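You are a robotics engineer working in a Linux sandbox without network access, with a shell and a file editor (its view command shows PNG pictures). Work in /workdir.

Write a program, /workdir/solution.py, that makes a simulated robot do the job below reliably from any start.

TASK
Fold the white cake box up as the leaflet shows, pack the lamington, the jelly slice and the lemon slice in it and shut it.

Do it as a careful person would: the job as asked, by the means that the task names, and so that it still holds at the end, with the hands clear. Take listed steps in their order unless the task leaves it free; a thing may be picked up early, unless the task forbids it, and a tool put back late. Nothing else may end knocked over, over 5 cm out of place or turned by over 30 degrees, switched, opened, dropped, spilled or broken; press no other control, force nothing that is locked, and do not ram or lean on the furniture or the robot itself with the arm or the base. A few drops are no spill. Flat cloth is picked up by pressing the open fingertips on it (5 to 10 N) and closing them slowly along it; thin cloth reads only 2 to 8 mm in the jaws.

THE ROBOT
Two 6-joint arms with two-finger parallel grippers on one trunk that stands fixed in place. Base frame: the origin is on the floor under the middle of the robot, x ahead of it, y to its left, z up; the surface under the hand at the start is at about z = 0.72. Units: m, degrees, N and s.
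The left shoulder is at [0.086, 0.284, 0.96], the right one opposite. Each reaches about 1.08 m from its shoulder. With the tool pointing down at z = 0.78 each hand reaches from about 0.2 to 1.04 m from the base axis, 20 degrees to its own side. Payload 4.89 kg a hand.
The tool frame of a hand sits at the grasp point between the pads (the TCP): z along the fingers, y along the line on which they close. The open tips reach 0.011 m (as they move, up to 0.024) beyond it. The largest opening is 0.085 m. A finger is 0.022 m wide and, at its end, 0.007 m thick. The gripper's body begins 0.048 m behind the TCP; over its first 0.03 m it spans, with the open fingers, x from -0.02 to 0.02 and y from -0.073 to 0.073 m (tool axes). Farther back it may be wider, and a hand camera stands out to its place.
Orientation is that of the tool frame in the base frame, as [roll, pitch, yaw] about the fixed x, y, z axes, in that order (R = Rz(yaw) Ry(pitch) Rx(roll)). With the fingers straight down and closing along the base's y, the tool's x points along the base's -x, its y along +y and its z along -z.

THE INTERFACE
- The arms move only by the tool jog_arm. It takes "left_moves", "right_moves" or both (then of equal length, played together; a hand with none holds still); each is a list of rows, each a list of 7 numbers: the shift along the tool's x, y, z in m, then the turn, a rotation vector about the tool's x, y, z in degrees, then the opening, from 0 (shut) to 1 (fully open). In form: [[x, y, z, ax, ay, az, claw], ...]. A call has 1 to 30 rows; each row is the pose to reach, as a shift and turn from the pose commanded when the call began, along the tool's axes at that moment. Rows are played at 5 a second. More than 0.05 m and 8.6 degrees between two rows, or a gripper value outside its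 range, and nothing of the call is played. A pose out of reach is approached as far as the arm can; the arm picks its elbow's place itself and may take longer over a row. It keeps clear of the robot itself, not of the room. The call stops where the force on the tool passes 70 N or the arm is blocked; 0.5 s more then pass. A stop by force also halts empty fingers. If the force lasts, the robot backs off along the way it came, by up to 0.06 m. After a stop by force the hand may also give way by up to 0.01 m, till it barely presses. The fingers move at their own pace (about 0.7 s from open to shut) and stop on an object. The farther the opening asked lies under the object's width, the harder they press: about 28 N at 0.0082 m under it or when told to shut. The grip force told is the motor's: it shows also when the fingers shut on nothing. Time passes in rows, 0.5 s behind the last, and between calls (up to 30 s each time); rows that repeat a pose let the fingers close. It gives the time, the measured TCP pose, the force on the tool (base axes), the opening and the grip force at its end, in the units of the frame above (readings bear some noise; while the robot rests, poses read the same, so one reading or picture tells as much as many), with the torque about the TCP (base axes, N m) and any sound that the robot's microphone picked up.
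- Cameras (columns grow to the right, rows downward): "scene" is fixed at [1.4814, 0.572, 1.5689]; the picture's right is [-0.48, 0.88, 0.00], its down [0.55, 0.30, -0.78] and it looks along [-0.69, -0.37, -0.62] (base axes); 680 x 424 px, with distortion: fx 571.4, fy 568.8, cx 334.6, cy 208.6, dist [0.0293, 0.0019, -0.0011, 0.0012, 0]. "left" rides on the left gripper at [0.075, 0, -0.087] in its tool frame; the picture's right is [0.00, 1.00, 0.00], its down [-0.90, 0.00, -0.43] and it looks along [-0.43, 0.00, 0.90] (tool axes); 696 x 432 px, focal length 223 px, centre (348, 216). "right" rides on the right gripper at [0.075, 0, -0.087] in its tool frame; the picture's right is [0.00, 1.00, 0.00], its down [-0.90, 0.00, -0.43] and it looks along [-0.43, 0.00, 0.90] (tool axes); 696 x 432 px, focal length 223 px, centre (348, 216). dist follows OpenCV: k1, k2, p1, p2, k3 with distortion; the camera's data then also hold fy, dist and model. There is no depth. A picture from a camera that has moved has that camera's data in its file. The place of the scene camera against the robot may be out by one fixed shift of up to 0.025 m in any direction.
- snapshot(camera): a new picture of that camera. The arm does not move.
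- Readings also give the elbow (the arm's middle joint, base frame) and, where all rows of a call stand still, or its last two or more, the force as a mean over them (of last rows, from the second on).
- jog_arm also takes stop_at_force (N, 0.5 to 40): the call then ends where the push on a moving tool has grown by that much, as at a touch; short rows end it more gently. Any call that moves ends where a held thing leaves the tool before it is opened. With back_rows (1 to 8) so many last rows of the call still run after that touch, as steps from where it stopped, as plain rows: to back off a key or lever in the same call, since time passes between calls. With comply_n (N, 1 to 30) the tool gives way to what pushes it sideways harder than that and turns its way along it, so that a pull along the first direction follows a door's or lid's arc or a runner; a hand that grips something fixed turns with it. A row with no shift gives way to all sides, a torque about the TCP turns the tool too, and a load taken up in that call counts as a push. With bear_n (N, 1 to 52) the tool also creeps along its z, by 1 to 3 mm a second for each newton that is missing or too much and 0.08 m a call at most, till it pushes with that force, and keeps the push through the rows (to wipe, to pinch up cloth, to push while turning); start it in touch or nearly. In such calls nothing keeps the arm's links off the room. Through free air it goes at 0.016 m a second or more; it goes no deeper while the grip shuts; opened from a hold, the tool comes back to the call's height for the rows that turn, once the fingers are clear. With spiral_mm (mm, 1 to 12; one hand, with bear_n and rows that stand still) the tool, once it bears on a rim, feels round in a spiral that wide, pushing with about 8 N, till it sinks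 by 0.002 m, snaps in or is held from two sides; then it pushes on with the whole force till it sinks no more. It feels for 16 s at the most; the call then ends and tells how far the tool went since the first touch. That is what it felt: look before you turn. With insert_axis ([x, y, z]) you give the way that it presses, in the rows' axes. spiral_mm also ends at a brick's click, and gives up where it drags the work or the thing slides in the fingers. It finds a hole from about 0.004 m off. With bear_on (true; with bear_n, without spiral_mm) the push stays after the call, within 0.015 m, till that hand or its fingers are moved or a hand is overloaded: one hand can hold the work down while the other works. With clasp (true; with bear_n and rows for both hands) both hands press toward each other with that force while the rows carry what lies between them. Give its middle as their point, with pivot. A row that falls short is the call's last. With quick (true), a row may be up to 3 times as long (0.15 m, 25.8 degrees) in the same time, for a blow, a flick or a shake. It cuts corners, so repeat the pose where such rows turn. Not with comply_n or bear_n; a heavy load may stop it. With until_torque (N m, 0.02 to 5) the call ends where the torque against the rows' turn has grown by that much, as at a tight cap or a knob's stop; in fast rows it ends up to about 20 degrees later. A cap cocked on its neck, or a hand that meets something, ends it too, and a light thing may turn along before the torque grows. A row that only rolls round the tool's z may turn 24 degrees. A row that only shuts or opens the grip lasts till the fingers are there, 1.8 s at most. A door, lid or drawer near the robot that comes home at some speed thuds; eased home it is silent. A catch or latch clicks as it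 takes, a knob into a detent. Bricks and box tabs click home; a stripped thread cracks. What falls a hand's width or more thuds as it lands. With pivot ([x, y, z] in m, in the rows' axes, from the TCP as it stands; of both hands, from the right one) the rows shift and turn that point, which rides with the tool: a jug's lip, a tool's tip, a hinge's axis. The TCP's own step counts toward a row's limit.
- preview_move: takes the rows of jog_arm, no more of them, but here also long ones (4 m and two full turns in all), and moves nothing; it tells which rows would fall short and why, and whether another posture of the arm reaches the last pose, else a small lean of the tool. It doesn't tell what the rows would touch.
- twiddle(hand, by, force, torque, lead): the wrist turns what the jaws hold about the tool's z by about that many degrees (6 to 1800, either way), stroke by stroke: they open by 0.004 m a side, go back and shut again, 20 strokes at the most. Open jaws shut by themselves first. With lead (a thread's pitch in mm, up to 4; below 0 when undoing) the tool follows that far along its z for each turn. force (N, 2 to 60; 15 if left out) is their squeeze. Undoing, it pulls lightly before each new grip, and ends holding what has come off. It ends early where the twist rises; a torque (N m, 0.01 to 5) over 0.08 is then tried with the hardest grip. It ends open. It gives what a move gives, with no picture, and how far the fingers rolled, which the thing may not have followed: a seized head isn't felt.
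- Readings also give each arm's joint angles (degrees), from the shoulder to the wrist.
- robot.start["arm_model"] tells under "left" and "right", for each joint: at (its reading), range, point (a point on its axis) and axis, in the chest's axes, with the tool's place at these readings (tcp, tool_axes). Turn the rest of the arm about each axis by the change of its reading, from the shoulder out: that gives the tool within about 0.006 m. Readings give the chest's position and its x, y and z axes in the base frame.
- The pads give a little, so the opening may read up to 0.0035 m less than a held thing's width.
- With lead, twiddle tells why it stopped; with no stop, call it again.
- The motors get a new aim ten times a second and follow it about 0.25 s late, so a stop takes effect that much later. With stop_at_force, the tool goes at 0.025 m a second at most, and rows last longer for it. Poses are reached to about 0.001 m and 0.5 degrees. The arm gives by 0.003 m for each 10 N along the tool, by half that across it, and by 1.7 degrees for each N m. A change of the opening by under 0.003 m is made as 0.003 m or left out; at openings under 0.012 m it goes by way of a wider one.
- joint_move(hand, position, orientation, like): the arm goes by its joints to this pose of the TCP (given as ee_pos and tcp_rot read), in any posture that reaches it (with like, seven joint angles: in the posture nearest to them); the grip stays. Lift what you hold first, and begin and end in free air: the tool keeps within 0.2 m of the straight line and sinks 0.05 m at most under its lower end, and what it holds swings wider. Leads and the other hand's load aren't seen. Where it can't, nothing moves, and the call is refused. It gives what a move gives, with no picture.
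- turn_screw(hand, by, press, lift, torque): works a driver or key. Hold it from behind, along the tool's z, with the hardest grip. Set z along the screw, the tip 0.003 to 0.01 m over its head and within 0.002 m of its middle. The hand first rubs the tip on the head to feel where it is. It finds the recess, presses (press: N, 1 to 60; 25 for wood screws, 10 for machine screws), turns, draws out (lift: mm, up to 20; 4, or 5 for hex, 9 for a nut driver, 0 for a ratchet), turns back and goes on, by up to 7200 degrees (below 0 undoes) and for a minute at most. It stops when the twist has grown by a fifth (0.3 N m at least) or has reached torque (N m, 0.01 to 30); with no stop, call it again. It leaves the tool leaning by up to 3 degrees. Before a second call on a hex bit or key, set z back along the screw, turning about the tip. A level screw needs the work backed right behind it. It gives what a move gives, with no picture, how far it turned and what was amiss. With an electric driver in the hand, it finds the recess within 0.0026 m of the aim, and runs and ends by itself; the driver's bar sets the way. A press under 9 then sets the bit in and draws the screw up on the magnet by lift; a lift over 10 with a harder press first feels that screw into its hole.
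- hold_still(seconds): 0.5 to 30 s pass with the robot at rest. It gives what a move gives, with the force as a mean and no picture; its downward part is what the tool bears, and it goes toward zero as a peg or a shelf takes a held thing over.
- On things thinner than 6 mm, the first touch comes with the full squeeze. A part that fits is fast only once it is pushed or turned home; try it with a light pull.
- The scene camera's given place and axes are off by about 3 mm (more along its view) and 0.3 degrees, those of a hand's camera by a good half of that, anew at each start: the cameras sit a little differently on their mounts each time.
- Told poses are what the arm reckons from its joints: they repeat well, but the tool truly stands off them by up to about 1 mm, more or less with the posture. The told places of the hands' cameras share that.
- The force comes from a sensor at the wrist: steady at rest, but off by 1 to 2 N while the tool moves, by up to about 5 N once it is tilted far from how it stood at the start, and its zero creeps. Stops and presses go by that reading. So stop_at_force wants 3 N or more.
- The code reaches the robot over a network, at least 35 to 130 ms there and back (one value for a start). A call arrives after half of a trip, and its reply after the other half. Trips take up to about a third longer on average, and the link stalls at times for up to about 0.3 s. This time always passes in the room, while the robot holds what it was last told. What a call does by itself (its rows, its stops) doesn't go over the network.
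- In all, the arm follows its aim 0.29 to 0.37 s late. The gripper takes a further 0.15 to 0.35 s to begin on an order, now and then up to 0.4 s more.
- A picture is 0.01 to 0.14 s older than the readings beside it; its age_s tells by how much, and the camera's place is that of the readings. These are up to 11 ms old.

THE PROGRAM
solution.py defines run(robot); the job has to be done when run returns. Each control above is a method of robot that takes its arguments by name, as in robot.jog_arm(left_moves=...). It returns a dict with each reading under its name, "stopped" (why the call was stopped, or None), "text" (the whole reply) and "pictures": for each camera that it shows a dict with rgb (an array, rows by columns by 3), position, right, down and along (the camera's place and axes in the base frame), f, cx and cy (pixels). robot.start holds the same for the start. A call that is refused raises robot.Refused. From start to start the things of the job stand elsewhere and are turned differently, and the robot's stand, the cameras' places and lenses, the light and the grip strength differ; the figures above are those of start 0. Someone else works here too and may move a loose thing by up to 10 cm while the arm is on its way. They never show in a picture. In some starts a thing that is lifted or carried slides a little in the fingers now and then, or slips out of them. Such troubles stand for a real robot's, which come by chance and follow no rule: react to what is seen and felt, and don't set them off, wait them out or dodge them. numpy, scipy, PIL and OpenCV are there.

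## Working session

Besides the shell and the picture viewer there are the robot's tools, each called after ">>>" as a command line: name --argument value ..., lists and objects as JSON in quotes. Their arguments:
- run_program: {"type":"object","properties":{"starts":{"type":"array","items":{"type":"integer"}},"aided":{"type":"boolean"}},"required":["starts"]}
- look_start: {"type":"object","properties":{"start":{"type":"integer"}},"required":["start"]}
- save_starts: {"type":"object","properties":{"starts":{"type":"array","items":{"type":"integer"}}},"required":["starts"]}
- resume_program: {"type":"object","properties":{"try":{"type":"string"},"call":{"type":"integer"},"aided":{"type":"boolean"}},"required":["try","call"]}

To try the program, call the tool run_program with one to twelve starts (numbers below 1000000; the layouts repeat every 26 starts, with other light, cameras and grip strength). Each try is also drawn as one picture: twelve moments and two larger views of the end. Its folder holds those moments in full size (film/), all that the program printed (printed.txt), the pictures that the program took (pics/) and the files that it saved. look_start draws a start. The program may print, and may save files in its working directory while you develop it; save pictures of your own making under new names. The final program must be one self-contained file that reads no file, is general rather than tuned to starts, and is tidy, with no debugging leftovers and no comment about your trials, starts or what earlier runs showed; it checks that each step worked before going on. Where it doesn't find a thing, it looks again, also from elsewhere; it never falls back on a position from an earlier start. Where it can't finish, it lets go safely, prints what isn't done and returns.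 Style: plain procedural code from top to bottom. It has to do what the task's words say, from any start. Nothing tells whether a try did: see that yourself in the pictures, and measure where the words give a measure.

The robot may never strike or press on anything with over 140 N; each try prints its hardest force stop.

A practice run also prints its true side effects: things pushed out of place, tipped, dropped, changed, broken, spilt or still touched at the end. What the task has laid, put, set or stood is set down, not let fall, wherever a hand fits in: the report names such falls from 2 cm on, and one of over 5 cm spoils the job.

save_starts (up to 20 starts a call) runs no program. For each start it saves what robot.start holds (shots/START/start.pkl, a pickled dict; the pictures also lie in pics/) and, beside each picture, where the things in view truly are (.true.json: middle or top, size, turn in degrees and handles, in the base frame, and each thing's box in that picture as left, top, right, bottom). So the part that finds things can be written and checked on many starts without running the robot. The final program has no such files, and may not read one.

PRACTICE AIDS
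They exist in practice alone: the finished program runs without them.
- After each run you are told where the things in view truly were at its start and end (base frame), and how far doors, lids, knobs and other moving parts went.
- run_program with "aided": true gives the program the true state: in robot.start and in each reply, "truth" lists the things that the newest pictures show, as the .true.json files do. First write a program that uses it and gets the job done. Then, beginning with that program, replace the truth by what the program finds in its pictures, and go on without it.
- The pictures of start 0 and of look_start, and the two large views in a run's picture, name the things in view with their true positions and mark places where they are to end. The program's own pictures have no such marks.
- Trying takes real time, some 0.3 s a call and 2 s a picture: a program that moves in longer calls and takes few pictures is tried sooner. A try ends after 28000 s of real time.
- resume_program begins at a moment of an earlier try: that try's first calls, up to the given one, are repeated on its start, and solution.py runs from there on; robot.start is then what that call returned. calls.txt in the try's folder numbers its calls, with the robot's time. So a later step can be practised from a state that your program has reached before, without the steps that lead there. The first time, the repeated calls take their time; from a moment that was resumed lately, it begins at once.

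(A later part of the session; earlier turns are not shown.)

```bash
cd /workdir && cat parts/f_lid.py parts/f_pack.py
```

```text
# ---------------------------------------------------------------- the lid

def flap_grip(wall, lid, flap, yaw, gap=0.0, depth=18.0):
    """The pose that has the flap between the pads at these folds, with their ends this far from its crease."""
    point = on_panel("flap", (NOSE_X - depth, 0), {"back wall": wall, "lid": lid, "flap": flap})
    taut = np.array([-cosd(wall), 0, sind(wall)])
    return pose_at(point + taut, yaw, (wall + lid + flap - 90, 0, 0), gap / JAW)


def raising_paths(yaw):
    """The ways of the fingers onto the flap, up with it, and back to let it go."""
    flap = S.folds["flap"]
    onto = [flap_grip(0, 0, flap, yaw, 28, 60), flap_grip(0, 0, flap, yaw, 28)]
    up = [flap_grip(wall, lid, flap - unbent, yaw) for wall, lid, unbent in
          ((0, 0, 0), (8, 2, 0), (18, 2, 0), (28, 2, 0), (38, 2, 0), (48, 2, 0), (58, 2, 4), (68, 2, 8), (79, 2, 13), (90, 3, 18))]
    return onto, up, [flap_grip(48, 2, flap, yaw, 40), flap_grip(48, 2, flap, yaw, 40, 60)]


def raising_job(name):
    ways = [(0, yaw, sum(raising_paths(yaw), [])) for yaw in (90, -90)]
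    return ways, presses([(0, 30, 0), (0, 30, 30), (0, 30, -30), (1, 10, 0)]), standing_card({name: 45}, {name: 90, "lid": 8})


def raise_back_wall(name):
    """Take the flap and draw the lid and the back wall upright, so that the wall's crease is made."""
    hand, yaw = set_up(name, 25)
    onto, up, off = raising_paths(yaw)
    glide([{hand: onto[0]}])
    stroke(hand, onto[1:], step=10.0)
    stroke(hand, up[:1] * 4)
    stroke(hand, up[1:], step=12.0)
    note("  raise", force(hand), S.last[hand + "_width"] * 1000, truth_folds())
    dwell(4)
    stroke(hand, up[-2:4:-1], step=15.0)
    stroke(hand, off[:1] * 3)
    stroke(hand, off[1:], step=12.0)
    finish(name, STEPS[name].after)


# How the creases stand once the lid is shut, and how they may stand if it is not.
SHUT = {"lid": 93, "back wall": 88, "flap": 86}
AJAR = [dict(zip(SHUT, (lid, 88, 84))) for lid in range(72, 90, 4)]
AJAR += [dict(zip(SHUT, (lid, wall, 68))) for lid in range(0, 72, 6) for wall in range(33, 72, 6)]


def on_lid(wall, lid, back=0.0):
    """The lid's outer face, this far back from its nose, as distance out from the back crease and height."""
    x, _, z = on_panel("lid", (NOSE_X + back, 0), {"back wall": wall, "lid": lid}, 0)
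    return np.array([-HALF_X - x, z])


def shutting_paths(skew, along):
    """The ways of the fingers that push the lid over, tuck its flap in, and bring it down."""
    pad = pad_poses("back wall", skew, along)
    rest, bent = S.folds["back wall"], min(S.folds.get("lid", 0), 57)
    over = [pad(*on_lid(rest, bent) + [30, -14], 80, 10)]
    over += [pad(*on_lid(wall, bent + more) - [2.5, 14] if wall + bent <= 90 else on_lid(wall, bent + more, 30), 80, 10)
             for wall, more in zip(np.linspace(rest, 90, 7), (0, 1, 2, 2, 3, 4, 5))]
    over += [pad(*on_lid(90, lid, 30), 80, lean) for lid, lean in ((6, 10), (15, 8), (25, 8), (35, 8), (46, 10), (57, 12)) if lid > bent + 5]
    tuck = [pad(*on_lid(90, 58, 30), 52, 12)]
    for lid, flap in ((60, 72), (63, 86), (66, 100), (70, 110), (73, 114), (77.5, 110)):
        rear = on_lid(90, lid, 30)
        x, _, z = on_panel("flap", (NOSE_X - 22, 0), {"back wall": 90, "lid": lid, "flap": flap}, 0)
        span = rear - [-HALF_X - x, z]
        tuck.append(pad(*rear, np.linalg.norm(span), -bearing(span)))
    down = [pad(*on_lid(90, lid, 29), gap, lean) for lid, gap, lean in
            ((78.5, 38, -22), (80, 46, -12), (83, 56, -2), (88, 66, 4), (91, 66, 6))]
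    return over, tuck, down


def shutting_job(name):
    """The lid is worked near its middle, while the other hand presses on the front wall's top near a corner."""
    ways = [(0.3 * abs(along), (skew, along), sum(shutting_paths(skew, along), []))
            for along in (0, 12, -12, 24, -24) for skew in (90, -90)]
    rows = np.array([(0.1 * lean, HALF_X + 6.5, sy * 62, WALL + CARD + 7 * sind(lean), yaw, ahead, sy * lean, 0)
                     for sy in SIDE for yaw in (0, 180) for lean in (30, 37, 44) for ahead in (0, 8)])
    poses = pose_at(rows[:, 1:4], rows[:, 4], rows[:, 5:])
    card = standing_card(*({"back wall": 90, "lid": lid} for lid in range(0, 70, 10)), only=("lid", "flap", "left wing", "right wing"))
    return ways, (rows[:, 0], np.stack([poses, poses + [0, 0, 30, 0, 0, 0, 0]], 1)), card


def shut_lid(name):
    """Bring the lid over with its wings inside the sides, tuck the flap in behind the front wall and press it home."""
    hand, style = set_up(name, 30)
    over, tuck, down = shutting_paths(*style)
    glide([{hand: over[0]}])
    stroke(hand, over[1:], step=10.0)
    note("  over", force(hand), truth_folds())
    stroke(hand, tuck[:1] * 2)
    stroke(hand, tuck[1:])
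    note("  tuck", force(hand), truth_folds())
    stroke(hand, down)
    dwell(4)
    note("  down", force(hand), truth_folds())
    stroke(hand, [raised(down[-1], 150)], step=10.0)
    finish(name, SHUT)


# ---------------------------------------------------------------- the cakes

CAKE_LENGTH, CAKE_WIDTH = BLOCKS[CAKES[0]][:2]
CAKE_LEANS, CAKE_SKEWS = range(-48, 49, 6), range(-40, 41, 10)
# The fingers need room beside each cake, so the first goes crosswise and the others side by side behind it.
SLOTS = dict(zip(CAKES, ([(31, 0, 90), (31, 28, 90), (31, -28, 90)], [(-34, 31, 0)], [(-34, -31, 0)])))
ANY_SLOT = [(a, b, 0) for a in (-34, 0, 34) for b in range(-48, 49, 12)]
ANY_SLOT += [(b, a, 90) for a, b, _ in ANY_SLOT]


def cake_span(skew):
    """The gap at which pads that stand this much askew touch a cake."""
    return CAKE_WIDTH / cosd(skew) + 22 * np.abs(np.tan(np.radians(skew)))


def astride(hand, places, base, skews, play, touched):
    """Poses with the fingers astride a cake at one of these places, with their lean, skew, room and place."""
    number, flip, skew, lean = np.array(list(itertools.product(range(len(places)), (0, 180), skews, CAKE_LEANS))).T
    places = np.array(places)[number]
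    yaw = places[:, 2] + flip + skew
    ahead = np.stack([cosd(yaw), sind(yaw), 0 * yaw], 1)
    tips = places * [1, 1, 0] + np.outer(base + 6 + 11 * np.abs(sind(lean)), UP) - 10 * sind(lean)[:, None] * ahead
    poses = pose_at(tips, yaw, lean[:, None] * ahead, CAKE_WIDTH / JAW, place=(0, 0, 0))
    poses[:, 6] = np.minimum((cake_span(skew) + play) / JAW, 1)
    arm = arm_spheres(hand, np.stack([poses, raised(poses, 120)], 1).reshape(-1, 7))
    room = np.min([room_clearance(arm, touched), clearance(arm, standing_card()) + 8, clearance(arm, packed_cakes()) + 3], 0)
    return SimpleNamespace(poses=poses, leans=lean, skews=skew, room=room.reshape(-1, 2).min(1), places=places)


def packed_cakes():
    """A search tree of the tops of the cakes in the box."""
    tops = [to_base(to_base(block_top(name), place) - S.table * UP) for name, place in S.packed.items()]
    return cKDTree(np.vstack(tops)) if tops else None


def best_transfer(name, picks, slots, enough):
    """The best way of taking a cake to one of these slots (in the box frame), as far as they are free."""
    frame = (*to_base((-2, 0, 0))[:2], S.box[2])
    places = np.array([(*to_base((x, y, 0), frame)[:2], frame[2] + yaw) for x, y, yaw in slots])
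    if S.packed:
        places = places[packed_cakes().query(placed(block_top(name), places))[0].min(1) > 7]
    best = SimpleNamespace(score=-1000)
    for hand, pick in picks.items():
        if len(places) and pick.room.max() > 0:
            drop = astride(hand, places, CARD + 1, (0,), 7, ())
            tilt = np.abs(pick.leans[:, None] - drop.leans)
            ease = pick.room.clip(max=20) - 0.1 * np.abs(pick.leans) - 0.4 * np.abs(pick.skews)
            score = drop.room.clip(max=8) + (ease[:, None] - 0.4 * tilt if enough == np.inf else 0)
            score = np.where((pick.room[:, None] > 0) & (drop.room > 0) & (tilt < 25), score, -1000)
            i, j = np.unravel_index(score.argmax(), score.shape)
            if score[i, j] > best.score:
                best = SimpleNamespace(score=score[i, j], name=name, hand=hand, pick=pick.poses[i], drop=drop.poses[j],
                                       slot=drop.places[j], lean=pick.leans[i], skew=pick.skews[i], tilt=tilt[i, j])
    return best


def packing_plan(_, enough=np.inf):
    """How to take the next cake and where to set it down, in a layout that suits all the cakes left; None if there is none."""
    names = [name for name in CAKES if name not in S.packed]
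    picks = {name: {hand: astride(hand, [S.blocks[name][0]], S.blocks[name][1], CAKE_SKEWS, 14, (name, "board")) for hand in HANDS}
             for name in names}
    plans = []
    for turn in range(0, 360, 90):
        layout = [best_transfer(name, picks[name], [(*(turn_about(UP, turn) @ [x, y, 0])[:2], yaw + turn) for x, y, yaw in SLOTS[name]], enough)
                  for name in names]
        layout[0].score = min(transfer.score for transfer in layout)
        plans.append(layout[0])
    best = max(plans, key=lambda plan: plan.score)
    if best.score == -1000 and S.packed:
        best = best_transfer(names[0], picks[names[0]], ANY_SLOT, enough)
    return best if best.score > -1000 else None


def with_gap(pose, gap):
    return np.array([*pose[:6], gap / JAW])


def holds_cake(hand):
    return S.last[hand + "_gripper_force"] > 1.0


def take_cake(hand, name, pick, skew):
    """Come down astride a cake and close the fingers little by little, till they hold it without denting it."""
    glide([{hand: drawn_back(pick, 55)}], speed=20.0)
    if stroke(hand, [pick], step=4.0, stop_at_force=4):
        raise Failed(f"the fingers met something at the {name}")
    for gap in np.arange(cake_span(skew) - 1.5, 17, -3.1):
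        stroke(hand, [with_gap(pick, gap)] * 3)
        note("  grip", gap, gap_of(hand), S.last[hand + "_gripper_force"], force(hand))
        if S.last[hand + "_gripper_force"] > 2.2:
            S.carrier = hand
            del S.obstacles[name]
            return
    raise Failed(f"the {name} was not between the fingers")


def carry(hand, goal, lean):
    """Lift the cake no higher than the card on its way asks, and bring it over the goal."""
    card = standing_card()
    way = np.linspace(S.pose[hand][:2], goal[:2], 20)
    near = np.linalg.norm(card.data[:, None, :2] - way, axis=2).min(1) < 70
    height = max(card.data[near, 2].max(initial=0) - S.table, WALL + CARD) + 45 + 20 * abs(sind(lean))
    glide([{hand: raised(S.pose[hand], height)}], speed=20.0)
    travel({hand: [*raised(goal, height)[:6], S.pose[hand][6]]}, height, speed=25.0)
    if not holds_cake(hand):
        raise Failed("the cake slipped out of the fingers")


def set_down(hand, pose):
    """Lower the cake and let go of it, unless it meets something on the way."""
    grip = S.pose[hand][6]
    stroke(hand, [[*raised(pose, S.pose[hand][2] - S.table)[:6], grip]])
    for above, step in ((10, 4.0), (0, 2.0)):
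        stopped = play({hand: filled([S.pose[hand], [*unwound(hand, pose)[0, :6] + [0, 0, above, 0, 0, 0], grip]], step)[1:]}, stop_at_force=5)
        if stopped:
            break
    note("  set down", stopped, force(hand), S.pose[hand][2] - pose[2])
    if S.pose[hand][2] > pose[2] + 14:
        raise Failed("the cake did not get down")
    stroke(hand, [with_gap(S.pose[hand], max(gap_of(hand), CAKE_WIDTH - 3) + 10)] * 4)
    S.carrier = None
    glide([{hand: raised(S.pose[hand], 150)}], speed=20.0)


def count_as_packed(name):
    """Count a cake as packed if it lies on the box's floor, clear of where the wings and the flap will come down."""
    place = np.array([*to_box([*S.blocks[name][0][:2], 0])[:2], S.blocks[name][0][2] - S.box[2]])
    if np.abs(to_base(block_top(name), place)[:, :2] + [3, 0]).max() < 75:
        S.packed[name] = place
        note_obstacles()


def pack_cake(step):
    """Take the next cake gently by its long sides and set it down in the box."""
    for _ in range(5):
        plan = make_room(step)
        name, hand, planned = plan.name, plan.hand, S.blocks[plan.name][0]
        note(name, round(plan.score), hand, "slot", to_box([*plan.slot[:2], 0]).round(), "lean", plan.lean, "skew", plan.skew, "tilt", plan.tilt)
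        travel({hand: raised(drawn_back(plan.pick, 100), 105), other(hand): parked(other(hand))})
        if see_cake(name, [hand]) and apart(planned, S.blocks[name][0]) < 15:
            break
        find_cakes()
    else:
        raise Failed(f"the {name} could not be reached")
    pick, box = shifted(plan.pick, planned, S.blocks[name][0]), S.box
    take_cake(hand, name, pick, plan.skew)
    try:
        carry(hand, plan.drop, plan.lean)
        if not see_box([hand]) or apart(box, S.box) > 15:
            raise Failed("the box was not where it had been")
        set_down(hand, shifted(plan.drop, box, S.box))
        S.blocks[name] = plan.slot + S.box - box, CARD
    except Failed as trouble:
        print(f"{name}: {trouble}")
        if holds_cake(hand):
            carry(hand, pick, plan.lean)
            set_down(hand, pick)
        else:
            S.blocks[name] = np.array([*S.pose[hand][:2], planned[2]]), 0
            clear_hands()
        find_box()
    if not see_cake(name, [hand], 20, 0.55):
        find_cake(name)
    count_as_packed(name)
```

```bash
cd /workdir && cat parts/f_room.py parts/f_zmain.py parts/d_view.py
```

```text
# ---------------------------------------------------------------- making room

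def grabs():
    """Poses that take the box along: a pinch on a standing side or, while there is none, a press on its floor."""
    poses = []
    for lean, side, skew in itertools.product((0, 20, -20, 35, -35, 45, -45), SIDE.values(), (90, -90)):
        name = f"{side} side"
        _, crease, outward, _ = PANELS[name]
        if S.folds.get(name, 0) > 65:
            point = on_panel(name, crease + (WALL - 15) * heading(outward)[:2], S.folds)
            poses.append(pose_at(point, outward + skew, lean * heading(outward + 90) + (90 - S.folds[name]) * heading(outward)))
    if poses:
        return np.array(poses), True
    costs, poses = presses([(0, -40, 0)])
    return poses[costs.argsort(), 0], False


def way_room(places):
    """At each place of the box, its room from the things about, the robot and the table's edge."""
    points = placed(np.vstack([on_panel(name, PANEL_GRIDS[name][::9], S.folds) for name in PANELS]), places)
    floor = placed(on_panel("floor", PANELS["floor"][3], {}), places)
    room = [tree.query(points, distance_upper_bound=80)[0].min(1) - 20 for tree in S.obstacles.values()]
    return np.min(room + [on_table(points).min(1) + 120, on_table(floor).min(1) + 10, points[..., 0].min(1) - 200], 0)


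def plan_move(goal):
    """The hand and the pose with which the box can be slid straight to this place, or None."""
    places = np.linspace(S.box, goal, int(apart(S.box, goal) / 25) + 2)
    room = way_room(places)
    poses, pinch = grabs()
    if room.min() < min(room[0] - 1, 0) or not pinch and goal[2] != S.box[2]:
        return None
    best = (3, None)
    for hand in HANDS:
        aside = arm_spheres(other(hand), parked(other(hand)))
        for rank, pose in enumerate(poses):
            path = [shifted(pose, S.box, place) for place in places]
            arm = arm_spheres(hand, [raised(path[0], 120), *path, raised(path[-1], 120)])
            room = min(path_clearance(arm).min(), mutual_clearance(arm, aside).min(), 20,
                       clearance(arm, standing_card(), FINGER_SPHERES)[:2].min() + 10)
            if room > best[0]:
                best = (room, (hand, pose, pinch))
            if room == 20:
                break
    return best[1]


def steps_with_room(name, place):
    """How many steps in a row, from this one on, the hands would have room for with the box at this place."""
    box, folds, count = S.box, dict(S.folds), 0
    S.box = place
    for later in list(STEPS)[list(STEPS).index(name):]:
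        choice = STEPS[later].plan(later, 8)
        if choice is None or choice.score < 8:
            break
        set_folds(STEPS[later].after)
        count += 1
    S.box, S.folds = box, {}
    set_folds(folds)
    return count


def better_place(name):
    """The place to slide the box to so that most steps have room, with the way to do it; None if there is none."""
    places = place_grid((640, 0, S.box[2]), (240, 360, 120), (30, 40, 15))
    places = places[way_room(places) > 0]
    cost = np.linalg.norm(places[:, :2] - (540, 0), axis=1) + 0.25 * apart(S.box, places)
    best, left, effort = (0, None), len(STEPS) - list(STEPS).index(name), 0
    for place in places[cost.argsort()]:
        if best[0] == left or effort > (150 if best[0] else 700):
            break
        if way_room(np.linspace(S.box, place, 8)).min() < min(way_room(S.box[None])[0] - 1, 0):
            continue
        count = steps_with_room(name, place)
        effort += count + 1
        move = plan_move(place) if count > best[0] else None
        if move:
            best = (count, (place, *move))
    note("better place", name, S.box, best[0], "of", left, effort, best[1] and best[1][:2])
    return best[1]


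def slide_box(goal, hand, pose, pinch):
    """Slide the box over the table to the goal, unless it turns out to have been moved already."""
    planned = S.box
    travel({hand: with_gap(raised(pose, 115), 26 * pinch), other(hand): parked(other(hand))})
    if not see_box([hand]):
        return find_box()
    if apart(planned, S.box) > 10:
        return None
    pose = shifted(pose, planned, S.box)
    stroke(hand, [with_gap(raised(pose, 115), 26 * pinch)])
    touched = stroke(hand, [with_gap(pose, 26) if pinch else pose + [0, 0, 5, 0, 0, 0, 0]], stop_at_force=6)
    pose[2] -= 0 if pinch else 4
    if not touched:
        stroke(hand, [pose] * 4, step=2.0)
    if touched or pinch and not 1.5 < gap_of(hand) < 6:
        raise Failed("the box could not be taken along")
    start, S.box = S.box, goal
    stroke(hand, [shifted(pose, start, place) for place in np.linspace(start, goal, 12)], step=12.0)
    stroke(hand, [with_gap(S.pose[hand], 26 * pinch)] * 3)
    glide([{hand: raised(S.pose[hand], S.over)}])
    return see_box([hand]) or find_box()


def make_room(name):
    """Plan a step, after sliding the box to where the hands have room for it if they have none here."""
    for _ in range(4):
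        choice = STEPS[name].plan(name, 5)
        move = None if choice and choice.score >= 5 else better_place(name)
        if move is None:
            break
        slide_box(*move)
    choice = STEPS[name].plan(name)
    if choice is None:
        raise Failed("the hands have no room")
    return choice


# ---------------------------------------------------------------- the leaflet's steps

def two_handed(job, work, after, need, outcomes=None):
    """A step: its planner and its worker, how the creases should and may stand after it, and the fold that is good enough."""
    outcomes = outcomes or [{next(iter(after)): fold} for fold in range(-8, 125, 4)]
    return SimpleNamespace(plan=lambda name, enough=np.inf: choose_hands(job(name), enough), work=work, after=after,
                           outcomes=outcomes, need=need)


STEPS = {
    **{f"{side} side": two_handed(flat_job, fold_flat_panel, {f"{side} side": 84, f"{side} front ear": -9, f"{side} back ear": -9}, 78)
       for side in SIDE.values()},
    **{name: two_handed(ear_job, fold_ear, {name: 88}, 78 if "front" in name else 85) for name in EARS},
    "front wall": two_handed(roll_job, roll_front_wall, TRAY, 85, [TRAY, *UNROLLED]),
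    **{name: two_handed(flat_job, fold_flat_panel, {name: 92}, 87) for name in ("left wing", "right wing")},
    "flap": two_handed(flat_job, fold_flat_panel, {"flap": 66}, 55),
    "back wall": two_handed(raising_job, raise_back_wall, {"back wall": 36}, 22),
    "cakes": SimpleNamespace(plan=packing_plan, work=pack_cake, after={}),
    "lid": two_handed(shutting_job, shut_lid, SHUT, 89, [SHUT, *AJAR]),
}


def is_done(name):
    return len(S.packed) == len(CAKES) if name == "cakes" else S.folds.get(name, 0) >= STEPS[name].need


def clear_hands():
    """Open the fingers a little and lift both hands straight off whatever they touch."""
    let_go()
    S.carrier = None
    for hand in HANDS:
        S.pose[hand] = measured_pose(hand)
        gap = gap_of(hand)
        if S.pose[hand][2] < S.table + S.over and 1.5 < gap < 45:
            stroke(hand, [with_gap(S.pose[hand], max(gap + 10, 26))] * 4)
    glide([{hand: raised(S.pose[hand], S.over) for hand in HANDS}], speed=15.0)


def begin(robot):
    S.robot, S.last, S.table = robot, robot.start, 720.0
    S.mounts = {camera: np.zeros(6) for camera in CAMERAS}
    S.obstacles, S.folds, S.packed = {}, {}, {}
    S.holding = S.carrier = None
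    read_arm_model(robot.start)
    S.pose = {hand: np.array([0, 0, 0, 0, 0, 0, 1.0]) for hand in HANDS}
    S.pose = {hand: measured_pose(hand) for hand in HANDS}
    set_folds({})


def do_steps():
    """Do the steps in their order, each again till it is seen to have worked."""
    for name, step in STEPS.items():
        for _ in range(9 if name == "cakes" else 4):
            if is_done(name):
                break
            checkpoint(name)
            try:
                step.work(name)
            except Failed as trouble:
                print(f"{name}: {trouble}")
                clear_hands()
                find_box(name if name in PANELS else None)
        if not is_done(name):
            raise Failed(f"{name} did not come right")


def run(robot):
    begin(robot)
    try:
        if not (calibrate_close(survey()) or calibrate_close([])):
            raise Failed("the blank could not be made out from close by")
        do_steps()
        print("The box is folded, packed and shut.")
    except Failed as trouble:
        print(f"Stopped: {trouble}. Not done: {', '.join(name for name in STEPS if not is_done(name))}.")
    clear_hands()
    glide([{hand: raised(S.pose[hand], 300) for hand in HANDS}])


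# ---------------------------------------------------------------- looking

# Poses (x, y, yaw, lean_x) of the left hand high over the table, which the right one mirrors; a second round if need be.
SURVEYS = ([(450, 260, 180, 0), (620, 260, 90, 0), (620, 260, 270, 0), (760, 230, 180, -15)],
           [(450, 200, 90, 0), (560, 380, 225, 0), (700, 170, 135, -10), (760, 330, 90, -15)])
# A hand's camera in the frame of its tool.
CAMERA_AT = np.array([75.0, 0, -87])
CAMERA_AXES = np.array([[0, 1, 0], [-0.9, 0, -0.43], [-0.43, 0, 0.9]])


def look(cameras):
    """New views from these cameras, with the leaflet masked out, since it is as white as the box."""
    views = [make_view(camera, S.robot.snapshot(camera=camera)["pictures"][camera]) for camera in cameras]
    for view in views:
        pixels = project(view, S.obstacles["leaflet"].data) if S.obstacles else np.zeros((0, 2))
        pixels = pixels[np.abs(pixels).max(1, initial=0) < 3000].astype(np.int32)
        if len(pixels):
            view.free &= cv2.fillConvexPoly(np.zeros(view.free.shape, np.uint8), cv2.convexHull(pixels), 1) == 0
            view.white *= view.free
    return views


def viewpoint(hand, target, yaw):
    """A pose with this yaw from which the hand sees the target from close by, with the other hand parked; or None."""
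    toward = heading(bearing(S.arm[hand].base - target))
    aside = arm_spheres(other(hand), parked(other(hand)))
    for lean, back in itertools.product((0, 12, 24, 36, 48), (0, 60)):
        pose = np.array([0, 0, 0, yaw, *(lean * toward[:2]), 0.0])
        pose[:3] = target + back * toward - tool_axes(pose) @ [35, 0, 160]
        arm = arm_spheres(hand, raised(pose, S.over))
        if min(room_clearance(arm)[0], mutual_clearance(arm, aside)[0]) > 20:
            return raised(pose, S.over)
    return None


def go_round(target, hands, turns):
    """Bring these hands in turn to places round the target, and name the hand each time that it is there."""
    for hand in hands:
        for turn in turns:
            pose = viewpoint(hand, target, 180 + turn)
            if pose is not None:
                travel({hand: pose, other(hand): parked(other(hand))})
                yield hand


def nearer_first(point):
    return HANDS if point[1] > 0 else HANDS[::-1]


def survey():
    """Find the blank, the table's edges, the leaflet, the board and the cakes; give the views that showed them."""
    glide([{hand: raised([*S.pose[hand][:6], 0], 340) for hand in HANDS}])
    for poses in SURVEYS * 2:
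        views = []
        for x, y, yaw, lean in poses:
            glide([{hand: [x, side * y, S.table + 340, side * yaw, lean, 0, 0] for hand, side in zip(HANDS, (1, -1))}])
            views += look(HANDS)
        glide([{hand: parked(hand) for hand in HANDS}])
        views += look(["scene"])
        S.box = search_blank(views)
        share, count = share_found(calibrate(views))
        if share < 0.7 or count < 200:
            continue
        S.corners = find_table(views)
        S.leaflet, edges = search_leaflet(views)
        board, plain = search_block("board", views, 0, (750, 0), 450)
        cakes = {name: search_block(name, views, BOARD_TOP, board, 220) for name in CAKES}
        note("survey", share, count, edges, plain, [round(score, 2) for _, score in cakes.values()], S.box, S.leaflet, S.corners.T.tolist())
        if edges > 100 and min(plain, *(score for _, score in cakes.values())) > 0.6:
            S.blocks = {"board": (board, 0), **{name: (place, BOARD_TOP) for name, (place, _) in cakes.items()}}
            note_obstacles()
            return views
    raise Failed("the blank, the leaflet and the cakes were not all found")


def calibrate_close(views):
    """Learn how the hand cameras sit from these views of the blank and close ones, leaving out those from before it was moved."""
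    for hand in go_round(to_base((-40, 0, 0)), HANDS, (-90, 0, 90)):
        before, view = S.box, look([hand])
        if not place_box(view):
            continue
        views = (views if apart(before, S.box) < 8 else []) + view
    if {view.camera for view in views} < set(HANDS) or len(views) < 4:
        return False
    travel({hand: parked(hand) for hand in HANDS})
    return share_found(calibrate(views + look(["scene"])))[0] > 0.75


def place_box(views, panel=None):
    """Update the box's place and folds from these views, if they show it plainly, and how this panel has come to stand."""
    box, folds = S.box, dict(S.folds)
    for reach in (0, 130):
        if reach:
            place, _ = best_place(box_probes(views, 10), place_grid(box, (reach, reach, 32), (8, 8, 4)))
            S.box, _ = best_place(box_probes(views, 4), place_grid(place, (10, 10, 4), (2, 2, 1)))
        found, plain = fit_box(views, (10, 6, 4)), True
        lead = own_share = own_count = 0
        if panel:
            outcomes = sorted(((support(views, outcome), outcome) for outcome in STEPS[panel].outcomes), key=lambda entry: -entry[0])
            score, best = outcomes[0]
            lead = score - next(score for score, rival in outcomes if abs(rival[panel] - best[panel]) > 13)
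            S.folds.update(best)
            found = fit_box(views, (6, 4, 4))
            own_share, own_count = share_found(found, swinging(panel))
            plain = lead > 2.5 and (own_share > 0.65 and own_count >= 5 or best in (TRAY, SHUT))
        share, count = share_found(found)
        report(views, panel, reach, share, count, own_share, own_count, lead)
        if share > 0.68 and count >= 25 and plain:
            set_folds({})
            return True
        S.box, S.folds = box, dict(folds)
    return False


def see_box(cameras, panel=None):
    return place_box(look(cameras), panel)


def viewpoints(panel):
    """Hands and poses from which the box and the swing of this panel would show best, unlike each other."""
    fold, own = max(S.folds.get(panel, 0), 16), swinging(panel)
    shapes = [box_edges(S.box, {**S.folds, panel: fold - less}) for less in (4, 16)]
    middle, found = on_panel(panel, PANELS[panel][3], S.folds).mean(0) * [1, 1, 0], []
    for hand, yaw, x, y in itertools.product(HANDS, (0, 90, 180, 270), (-110, 0, 110), (-110, 0, 110)):
        pose = viewpoint(hand, to_base(middle + [x, y, 0]), S.box[2] + yaw)
        if pose is None:
            continue
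        axes = tool_axes(pose)
        view = SimpleNamespace(camera=hand, position=pose[:3] + axes @ CAMERA_AT, axes=CAMERA_AXES @ axes.T,
                               focal=np.full(2, 223.0), centre=np.zeros(2), dist=[0])
        (points, outward, shows), (swung, _, still_shows) = (edges(view, True) for edges in shapes)
        pixels = project(view, points)
        shows &= still_shows & (np.abs(pixels - [0, -100]) < [320, 100]).all(1)
        swing = np.abs(((project(view, swung) - pixels) * edge_normals(view, points, outward, pixels)).sum(1))
        way = np.linalg.norm((unwound(hand, pose)[0] - S.pose[hand])[:4] * [1, 1, 1, 4])
        found.append(SimpleNamespace(hand=hand, pose=pose, position=view.position, swing=swing[shows & own].clip(max=25).sum(),
                                     ease=min(shows.sum() / 250, 0.5) - way / 5000))
    while found:
        ample = 1 + 0.7 * max(entry.swing for entry in found)
        best = max(found, key=lambda entry: min(entry.swing / ample, 1) + entry.ease)
        found = [entry for entry in found if np.linalg.norm(entry.position - best.position) > 80]
        yield best.hand, best.pose


def find_box(panel=None):
    """See the box, and this panel of it, from one place after another."""
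    for hand, pose in itertools.islice(viewpoints(panel or "floor"), 5):
        travel({hand: pose, other(hand): parked(other(hand))})
        if see_box([hand], panel) or see_box([hand, "scene"], panel):
            return
    raise Failed(f"the box's {panel or 'place'} could not be made out")


def base_at(place):
    """The height of what a cake at this place stands on."""
    if np.abs(to_box([*place[:2], 0])[:2]).max() < HALF_Y - 10:
        return CARD
    on_board = np.all(np.abs(to_box([*place[:2], 0], S.blocks["board"][0])[:2]) < np.divide(BLOCKS["board"][:2], 2))
    return BOARD_TOP if on_board else 0


def place_block(name, views, reach, plain=0.75):
    """Update the place of a cake or the board from these views, if they show it plainly."""
    old, base = S.blocks[name]
    place, score = search_block(name, views, base, old, reach)
    if name in CAKES and base_at(place) != base:
        base = base_at(place)
        place, score = search_block(name, views, base, place, 20)
    report_cake(views, name, place, base, score)
    if score > plain:
        S.blocks[name] = np.array([*place[:2], old[2] + (place[2] - old[2] + 90) % 180 - 90]), base
        note_obstacles()
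    return score > plain


def see_cake(name, cameras, reach=130, plain=0.75):
    return place_block(name, look(cameras), reach, plain)


def find_cake(name):
    """Look for a cake round its last place, then over the board and the box."""
    for place in (S.blocks[name][0], S.blocks["board"][0], S.box):
        for hand in go_round(to_base((0, 0, 0), place), nearer_first(place)[:1], (0, 90, -90)):
            if see_cake(name, [hand, "scene"], 400):
                return
    raise Failed(f"the {name} was not found")


def find_cakes():
    """See anew where the board and the cakes that are still to be packed lie."""
    board = S.blocks["board"][0]
    views = [view for hand in go_round(to_base((0, 0, 0), board), nearer_first(board)[:1], (90, -90)) for view in look([hand])]
    travel({hand: parked(hand) for hand in HANDS})
    views += look(["scene"])
    place_block("board", views, 150, 0.6)
    for name in CAKES:
        if name not in S.packed and not place_block(name, views, 200):
            find_cake(name)
```

```bash
cd /workdir && cat parts/d_eyes.py parts/d_things.py
```

```text
# ---------------------------------------------------------------- pictures

BLOOM = 0.45         # pixels by which a white face seems to outgrow its edge


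def make_view(camera, picture):
    """A picture with its camera, a measure of how much each pixel looks like card, and a mask of the robot."""
    rgb = picture["rgb"].astype(np.float32)
    red, green, blue = cv2.split(cv2.GaussianBlur(rgb, (0, 0), 0.7))
    view = SimpleNamespace(
        camera=camera, rgb=rgb, position=1000 * np.array(picture["position"]),
        axes=np.array([picture["right"], picture["down"], picture["along"]]),
        focal=np.array([picture["f"], picture.get("fy", picture["f"])]), centre=np.array([picture["cx"], picture["cy"]]),
        dist=picture.get("dist", [0.0] * 5), light=green + blue, pale=np.log((green + blue + 20) * (green + 10) / (red + 10)))
    view.free = ~robot_mask(view)
    grey = (red < 1.25 * green) & (blue > 0.68 * green) & (blue < 1.35 * green)
    view.white = np.where(grey & (green > 0.42 * np.percentile(green[view.free], 98)), 1, -1).astype(np.float32) * view.free
    return view


def robot_mask(view):
    height, width = view.light.shape
    pixels = np.stack(np.meshgrid(np.arange(2, width, 4), np.arange(2, height, 4)), -1)
    rays = np.concatenate([(pixels - view.centre) / view.focal, np.ones((*pixels.shape[:2], 1))], -1) @ view.axes
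    rays /= np.linalg.norm(rays, axis=-1, keepdims=True)
    covered = np.zeros(rays.shape[:2], bool)
    for hand in HANDS:
        arm = arm_spheres(hand, S.pose[hand])
        first = HAND_SPHERES if hand == view.camera else 0
        centres, radii = arm.centres[0, first:] - view.position, arm.radii[first:] + (25 if view.camera == "scene" else 5)
        along = rays @ centres.T
        covered |= ((along > 0) & ((centres ** 2).sum(1) - along ** 2 < radii ** 2)).any(-1)
    covered = cv2.resize(covered.astype(np.uint8), (width, height), interpolation=cv2.INTER_NEAREST)
    if view.camera != "scene":
        grip = S.pose[view.camera][6]
        notch, top = (0, -0.08) if view.camera == S.carrier else (max(0.3 * grip - 0.03, 0), 0.05)
        fingers = both_halves([(top + 2.2 * notch, 0), (top, notch), (top, 0.13 + 0.4 * grip), (0.83, 1.6), (1.2, 1.6)])
        cv2.fillPoly(covered, [(np.fliplr(fingers) * view.focal + view.centre).astype(np.int32)], 1)
    return covered > 0


def eye(view):
    """The camera's place and axes, corrected for the way it sits on its mount."""
    mount = S.mounts[view.camera]
    return view.position + mount[:3] @ view.axes, turn_about(mount[3:], 1).T @ view.axes


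def project(view, points):
    """The pixels of points of the base frame; what lies behind the camera lands far outside the picture."""
    position, axes = eye(view)
    x, y, depth = np.moveaxis((points - position) @ axes.T, -1, 0)
    x, y = x / np.maximum(depth, 1.0), y / np.maximum(depth, 1.0)
    if any(view.dist):
        k1, k2, p1, p2, k3 = view.dist
        square = np.minimum(x * x + y * y, 2.0)
        radial = 1 + square * (k1 + square * (k2 + square * k3))
        x, y = x * radial + 2 * p1 * x * y + p2 * (square + 2 * x * x), y * radial + 2 * p2 * x * y + p1 * (square + 2 * y * y)
    return np.stack([np.where(depth > 1.0, x, 50.0), y], -1) * view.focal + view.centre - 0.5


def sample(image, pixels):
    """The image's values at these pixels (rows of them), and zero outside it."""
    if not pixels.size:
        return np.zeros(pixels.shape[:-1] + image.shape[2:])
    return cv2.remap(np.asarray(image, np.float32), pixels.astype(np.float32), None, cv2.INTER_LINEAR)


def placed(points, places):
    """Points of a thing, for each of many places (x, y, yaw) of it on the table."""
    cos, sin = cosd(places[:, 2:]), sind(places[:, 2:])
    x, y, z = points.T
    return np.stack([places[:, :1] + cos * x - sin * y, places[:, 1:2] + sin * x + cos * y, S.table + z + 0 * cos], -1)


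def place_grid(middle, reach, step):
    return np.stack(np.meshgrid(*[np.arange(-r, r + s / 2, s) + m for m, r, s in zip(middle, reach, step)]), -1).reshape(-1, 3)


def best_place(probes, places):
    """The place at which most probes agree; a probe is a view, an image of it, points of a thing and their weights."""
    score = np.zeros(len(places))
    for view, image, points, weights in probes:
        for k in range(0, len(places), 8000):
            score[k:k + 8000] += sample(image, project(view, placed(points, places[k:k + 8000]))) @ weights
    return places[score.argmax()], score.max()


def fit_edges(views, shape, values, spread, searches=(12, 6, 4, 4)):
    """Adjust values (with this prior spread) till the white edges of a shape lie on those in the pictures.

    shape(values) gives a function that lists the edges for a view: points, outward steps and, if asked, which show.
    Gives the values and, for each view, which of its edge points show and which were found.
    """
    start, values, spread = np.array(values, float), np.array(values, float), np.array(spread, float)
    for search in searches:
        edges, found = shape(values), []
        for view in views:
            points, outward, shows = edges(view, True)
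            pixels = project(view, points)
            normals = edge_normals(view, points, outward, pixels)
            offsets, seen = find_edges(view, pixels, normals, search, shows)
            slack = 1.2 + 1.2 * view.focal[0] / np.linalg.norm(points - view.position, axis=1)
            found.append(SimpleNamespace(pixels=pixels, normals=normals, offsets=offsets, slack=slack, shows=seen, hit=np.isfinite(offsets)))
        slopes = []
        for k, step in enumerate(0.02 * np.minimum(spread, 10)):
            edges = shape(values + step * (np.arange(len(values)) == k))
            slopes.append(np.concatenate([((project(view, edges(view, False)[0][f.hit]) - f.pixels[f.hit]) * f.normals[f.hit]).sum(1)
                                          for view, f in zip(views, found)]) / step)
        slopes, offsets = np.transpose(slopes), np.concatenate([f.offsets[f.hit] for f in found])
        change = np.zeros(len(values))
        for scale in np.geomspace(search, max(search / 8, 1.0), 8):
            weights = 1 / (1 + ((offsets - slopes @ change) / scale) ** 2) ** 2
            normal = slopes.T @ (slopes * weights[:, None]) + np.diag(spread ** -2)
            change = np.linalg.solve(normal, slopes.T @ (weights * offsets) + (start - values) / spread ** 2)
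        values += change
    shape(values)
    for f in found:
        f.hit = np.abs(np.nan_to_num(f.offsets, nan=np.inf)) < f.slack
    return values, found


def edge_normals(view, points, outward, pixels):
    """In the picture, the unit vectors that point out across edges; outward holds each edge's direction and its outside."""
    along = project(view, points + outward[:, 0]) - pixels
    normals = along[:, ::-1] * [1, -1] / np.maximum(np.linalg.norm(along, axis=1, keepdims=True), 1e-9)
    return normals * np.sign(((project(view, points + outward[:, 1]) - pixels) * normals).sum(1, keepdims=True))


def find_edges(view, pixels, normals, search, shows):
    """How far along each normal the picture steps from card to something else (or NaN), and which could be looked at."""
    ticks = np.arange(-search - 3, search + 3.1, 0.5)
    line = pixels[:, None] + normals[:, None] * ticks[:, None]
    seen = shows & (sample(view.free, line[:, np.abs(ticks) <= 4]).min(1, initial=1) > 0.99)
    sideways = normals[:, None, ::-1] * [1.2, -1.2]
    pale, light = (sum(sample(image, line + k * sideways) for k in (-1, 0, 1)) / 3 for image in (view.pale, view.light))
    drop = (pale[:, :-4] - pale[:, 4:]) * (sample(view.free, line[:, 4:]) > 0.99)
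    peak = (drop[:, 4:-4] * (1 - 0.5 * np.abs(ticks[6:-6]) / search)).argmax(1) + 6
    rows = np.arange(len(pixels))[:, None]
    around = peak[:, None] + np.arange(-4, 5)
    fall = np.maximum(light[rows, around - 1] - light[rows, around + 1], 0) ** 2 + 1e-6
    offsets = (fall * ticks[around]).sum(1) / fall.sum(1) - BLOOM
    return np.where(seen & (drop[rows[:, 0], peak - 2] > 0.15), offsets, np.nan), seen


# ---------------------------------------------------------------- seeing the box

def outline_points(outline, pitch):
    """Points along an outline, each with the direction of its edge and the outward one."""
    outline = np.array(outline, float)
    turn = np.sign(cv2.contourArea(outline.astype(np.float32), oriented=True))
    rows = []
    for a, b in zip(outline, np.roll(outline, -1, 0)):
        length = np.linalg.norm(b - a)
        count, (x, y) = int(length / pitch), (b - a) / length
        rows += [[(*(a + (b - a) * (k + 1) / (count + 1)), 0), (x, y, 0), (turn * y, -turn * x, 0)] for k in range(count)]
    return np.array(rows)


def blank_chart():
    """The flat blank at a pixel per mm, each panel with its number, and the edge points of each panel."""
    chart = np.full((700, 700), -1, np.int32)
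    for number, (_, _, _, outline) in enumerate(PANELS.values()):
        cv2.fillPoly(chart, [np.round(16 * (np.array(outline) + 350)).astype(np.int32)], number, shift=4)
    edges = {}
    for name, (_, _, _, outline) in PANELS.items():
        rows = outline_points(outline, 7.0)
        beyond = np.round(rows[:, 0] + 1.4 * rows[:, 2] + 350).astype(int)
        edges[name] = rows, chart[beyond[:, 1], beyond[:, 0]] >= 0
    return chart, edges


CHART, PANEL_EDGES = blank_chart()
EDGE_CREASE = np.concatenate([crease for _, crease in PANEL_EDGES.values()])


def first_card(frames, position, points):
    """How far the first card lies along the lines from a place through points, as a share of their length."""
    nearest = np.full(len(points), np.inf)
    for number, (turn, shift) in enumerate(frames):
        origin, rays = (position - shift) @ turn, (points - position) @ turn
        for depth in (0, CARD):
            share = (depth - origin[2]) / np.where(np.abs(rays[:, 2]) < 1e-6, 1e-6, rays[:, 2])
            spot = np.clip(np.round(origin[:2] + share[:, None] * rays[:, :2] + 350), 0, 699).astype(int)
            nearest = np.where((share > 0) & (CHART[spot[:, 1], spot[:, 0]] == number), np.minimum(nearest, share), nearest)
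    return nearest


def box_edges(place, folds):
    """The function that lists the edges of the box's white faces for a view."""
    frames = [(turn_about(UP, place[2]) @ turn, to_base(shift, place)) for turn, shift in (panel_frame(name, folds) for name in PANELS)]
    rows = np.concatenate([PANEL_EDGES[name][0] @ turn.T for name, (turn, _) in zip(PANELS, frames)])
    counts = [len(PANEL_EDGES[name][0]) for name in PANELS]
    normal = np.repeat([turn[:, 2] for turn, _ in frames], counts, 0)
    middle = rows[:, 0] + np.repeat([shift for _, shift in frames], counts, 0) + normal * CARD / 2

    def edges(view, test):
        position = eye(view)[0]
        distance = np.linalg.norm(position - middle, axis=1, keepdims=True)
        sight = (position - middle) / distance
        facing = (sight * normal).sum(1, keepdims=True)
        across = np.cross(rows[:, 1], sight)
        across *= np.sign((across * rows[:, 2]).sum(1, keepdims=True)) / np.linalg.norm(across, axis=1, keepdims=True)
        points = middle + CARD / 2 * np.where(EDGE_CREASE[:, None], across, normal * np.sign(facing))
        if not test:
            return points, None, None
        pixel = distance / view.focal[0]
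        open_view = first_card(frames, position, points - 1.5 * across) > 1 - 5 / np.maximum(np.abs(facing[:, 0]), 0.3) / distance[:, 0]
        behind = first_card(frames, position, points + (1 + 1.5 * pixel) * across)
        rim = ~EDGE_CREASE & (CARD * (sight * rows[:, 2]).sum(1) > 0.9 * pixel[:, 0]) & (behind > 0.98)
        return points, np.stack([rows[:, 1], across], 1), open_view & (np.abs(facing[:, 0]) > 0.12) & (np.isinf(behind) | rim)
    return edges


def box_probes(views, gap):
    """Probes for the box as it is thought to stand: card just inside its outline, none just outside."""
    edges, probes = box_edges(S.box, S.folds), []
    for view in views:
        points, outward, shows = edges(view, True)
        points, across = points[shows][::3], outward[shows][::3, 1]
        probes.append((view, view.white, to_box(np.vstack([points - gap * across, points + gap * across])), np.repeat([1, -1], len(points))))
    return probes


def blank_probes(views, gap):
    """Probes for the flat blank, this far inside and outside its outline."""
    rows = np.concatenate([rows for rows, _ in PANEL_EDGES.values()])[~EDGE_CREASE][::4]
    points = np.vstack([rows[:, 0] - gap * rows[:, 2], rows[:, 0] + gap * rows[:, 2]]) + CARD * UP
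    on_card = CHART[(points[:, 1] + 350).astype(int), (points[:, 0] + 350).astype(int).clip(0)] >= 0
    return [(view, view.white, points, np.where(on_card, 1 / on_card.mean(), -1 / (1 - on_card.mean()))) for view in views]


def search_blank(views):
    """The place of the flat blank, anywhere before the robot; end for end it looks much alike, so both ways are tried."""
    place, _ = best_place(blank_probes(views, 18), place_grid((675, 0, 0), (400, 475, 176), (25, 25, 8)))
    turned = (*to_base((NOSE_X - FLAP + HALF_X + WALL + TOP + INNER, 0, 0), place)[:2], place[2] + 180)
    places = np.vstack([place_grid(middle, (40, 40, 8), (5, 5, 1)) for middle in (place, turned)])
    return best_place(blank_probes(views, 8), places)[0]


def swinging(panel):
    """Which edge points move when this panel is folded."""
    before, after = (np.concatenate([on_panel(name, rows[:, 0, :2], {**S.folds, panel: fold}) for name, (rows, _) in PANEL_EDGES.items()])
                     for fold in (0, 10))
    return np.linalg.norm(after - before, axis=1) > 3


def share_found(found, meant=True):
    """Of the edge points that should show, or some of them: the share that was found, and their number."""
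    shows = sum(np.sum(f.shows & meant) for f in found)
    return sum(np.sum(f.hit & meant) for f in found) / max(shows, 1), shows


def calibrate(views):
    """Fit the flat blank's place and the mounts of the cameras to pictures from many sides."""
    def shape(values):
        S.box, S.mounts = values[:3], dict(zip(CAMERAS, values[3:].reshape(3, 6)))
        return box_edges(S.box, S.folds)

    spread = [30, 30, 10] + [1.5, 1.5, 2, 0.15, 0.15, 0.15] * 2 + [15, 15, 15, 0.3, 0.3, 0.3]
    return fit_edges(views, shape, [*S.box] + [0] * 18, spread, (16, 10, 6, 4, 4))[1]


def fit_box(views, searches):
    """Fit the box's place and the folds of the panels that stand free."""
    names = [name for name, fold in S.folds.items() if abs(fold) > 2 and not (name in TRAY and is_done("front wall"))]

    def shape(values):
        S.box = values[:3]
        S.folds.update(zip(names, values[3:]))
        return box_edges(S.box, S.folds)

    return fit_edges(views, shape, [*S.box, *(S.folds[name] for name in names)], [3, 3, 1] + [3] * len(names), searches)[1]


def support(views, change):
    """How well the pictures agree with the box after this change of its folds."""
    edges, total = box_edges(S.box, {**S.folds, **change}), 0.0
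    for view in views:
        points, outward, shows = edges(view, True)
        pixels = project(view, points)
        offsets, seen = find_edges(view, pixels, edge_normals(view, points, outward, pixels), 4, shows)
        total += np.nansum(np.maximum(1 - (offsets / 3.5) ** 2, 0)) - 0.4 * seen.sum()
    return total


# ---------------------------------------------------------------- seeing the other things

# Length, width and height of the blocks on the table.
BLOCKS = {"lamington": (70, 38, 26), "jelly slice": (70, 38, 25), "lemon slice": (70, 38, 23), "board": (100, 240, 10)}
CAKES = list(BLOCKS)[:3]
BOARD_TOP = BLOCKS["board"][2]
# The leaflet leans back; in its frame x is the way that it faces.
LEAFLET = np.array([[96, 210, 2], [96, -210, 2], [-38, -210, 265], [-38, 210, 265]], float)


def tints(view, blur=0.7):
    """For each pixel: red over green and green over blue, both as logarithms."""
    red, green, blue = cv2.split(np.log(cv2.GaussianBlur(view.rgb, (0, 0), blur) + 5))
    return red - green, green - blue


def likeness(name, view):
    """For each pixel, from 0 to 1, how much it looks like this block."""
    red, yellow = tints(view)
    if name == "lamington":
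        level = np.log(view.light + 20)
        speckle = cv2.medianBlur(np.abs(level - cv2.GaussianBlur(level, (0, 0), 2.5)), 5)
        like = np.clip(speckle / 0.06, 0, 1) * np.clip((0.62 - np.add(*tints(view, 1.2))) / 0.25, 0, 1)
    else:
        like = {"jelly slice": (red - 2 * yellow + 0.1) / 0.9, "lemon slice": (yellow - red - 0.15) / 0.3,
                "board": (yellow - red + 0.2) / 0.25}[name]
    return np.where(view.free, np.clip(like, 0, 1), 0.2)


def block_probes(name, views, base, gap, near=None):
    """Probes just inside and outside a block's outline; near a known place they allow for the sides that show."""
    length, width, height = BLOCKS[name]
    rows = outline_points(both_halves([(length / 2, width / 2), (-length / 2, width / 2)]), 2 + gap)
    edge, out = rows[:, 0] + (base + height) * UP, rows[:, 2]
    probes = []
    for view in views:
        rim = edge.copy()
        if near is not None:
            rim[((to_box(eye(view)[0], near) - edge) * out).sum(1) > 0, 2] = base
        probes.append((view, likeness(name, view), np.vstack([edge - gap * out, rim + gap * out]), np.repeat([1, -1], len(edge)) / len(edge)))
    return probes


def search_block(name, views, base, middle, reach):
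    """The place of a block that stands at this height within reach of a point, and how plainly the best view shows it."""
    places = place_grid((*middle[:2], 0), (reach, reach, 82.5), (10, 10, 15))
    place, _ = best_place(block_probes(name, views, base, 9), places[on_table(places[:, :2]) > -20])
    for gap, span, step in ((5, (12, 12, 15), (3, 3, 3)), (1.2, (4, 4, 4), (0.5, 0.5, 1))):
        place, _ = best_place(block_probes(name, views, base, gap, place), place_grid(place, span, step))
    return place, max(best_place([probe], place[None])[1] for probe in block_probes(name, views, base, 6, place))


def leaflet_edges(place):
    """The function that lists the edges of the leaflet for a view."""
    corners = to_base(LEAFLET, place)
    share = np.linspace(0.04, 0.96, 24)[:, None]
    points = np.vstack([a + (b - a) * share for a, b in zip(corners, np.roll(corners, -1, 0))])
    along = np.repeat(np.roll(corners, -1, 0) - corners, len(share), 0)
    along /= np.linalg.norm(along, axis=1, keepdims=True)
    outward = np.stack([along, -np.roll(along, -len(share), 0)], 1)
    return lambda view, test: (points, outward, np.ones(len(points), bool))


def search_leaflet(views):
    """The place of the leaflet: the one white sheet of its size besides the blank."""
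    points, outward, _ = leaflet_edges((0, 0, 0))(None, True)
    points, outward = to_box(points[::3], (0, 0, 0)), outward[::3, 1]
    points = np.vstack([points - 60 * outward, points - 20 * outward, points + 25 * outward])
    probes = [(view, view.white, points, np.repeat([0.5, 0.5, -1], len(outward))) for view in views]
    places = place_grid((800, 0, 0), (450, 600, 175), (25, 25, 10))
    place, _ = best_place(probes, places[on_table(places[:, :2]) > 0])
    place, _ = best_place(probes, place_grid(place, (30, 30, 10), (6, 6, 2)))
    place, found = fit_edges(views, leaflet_edges, place, (20, 20, 8))
    return place, sum(f.hit.sum() for f in found)


def find_table(views):
    """The near right and far left corners of the table's top, which has the colour that lies round the blank."""
    cells = place_grid((800, 0, 0), (700, 900, 0), (10, 10, 1)).reshape(-1, 141, 3) + [0, 0, S.table]
    hues = []
    for view in views:
        pixels = project(view, cells)
        red, yellow = (sample(tint, pixels) for tint in tints(view, 1.5))
        hues.append(np.where((sample(view.free, pixels) > 0.99) & (red + yellow > 0.35), np.arctan2(yellow, red), np.nan))
    hues = np.array(hues)
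    by_blank = np.linalg.norm(cells - to_base((0, 0, 0)), axis=2) < 250
    votes = np.nansum(np.sign(0.22 - np.abs(hues - np.nanmedian(hues[:, by_blank]))), 0)
    parts, _ = ndimage.label(ndimage.binary_opening(votes > 0, iterations=3))
    top = np.ma.array(cells[..., :2], mask=np.repeat(~np.isin(parts, parts[by_blank & (parts > 0)])[..., None], 2, 2))
    return np.array([[np.ma.median(end(top[..., k], 1 - k)) for k in (0, 1)] for end in (np.ma.min, np.ma.max)])


def on_table(points):
    """How far each point lies inside the table's edges."""
    return np.minimum(points[..., :2] - S.corners[0], S.corners[1] - points[..., :2]).min(-1)


def block_top(name):
    """Points all over the top of a block."""
    length, width, height = BLOCKS[name]
    return np.mgrid[-length / 2:length / 2:11j, -width / 2:width / 2:complex(width // 9 + 1), :1].reshape(3, -1).T + height * UP


def note_obstacles():
    """Search trees of the leaflet with its stand, and of the board with the cakes that lie about."""
    share = np.linspace(0, 1, 22)[:, None]
    sheet = np.vstack([np.linspace(a, b, 30) for a, b in zip(LEAFLET[0] * share + LEAFLET[3] * (1 - share),
                                                             LEAFLET[1] * share + LEAFLET[2] * (1 - share))])
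    S.obstacles = {"leaflet": cKDTree(to_base(np.vstack([sheet, sheet[::3] * [1.4, 1, 0] - [38, 0, 0]]), S.leaflet))}
    for name, (place, base) in S.blocks.items():
        if name not in S.packed:
            S.obstacles[name] = cKDTree(to_base(block_top(name) + base * UP, place))
```

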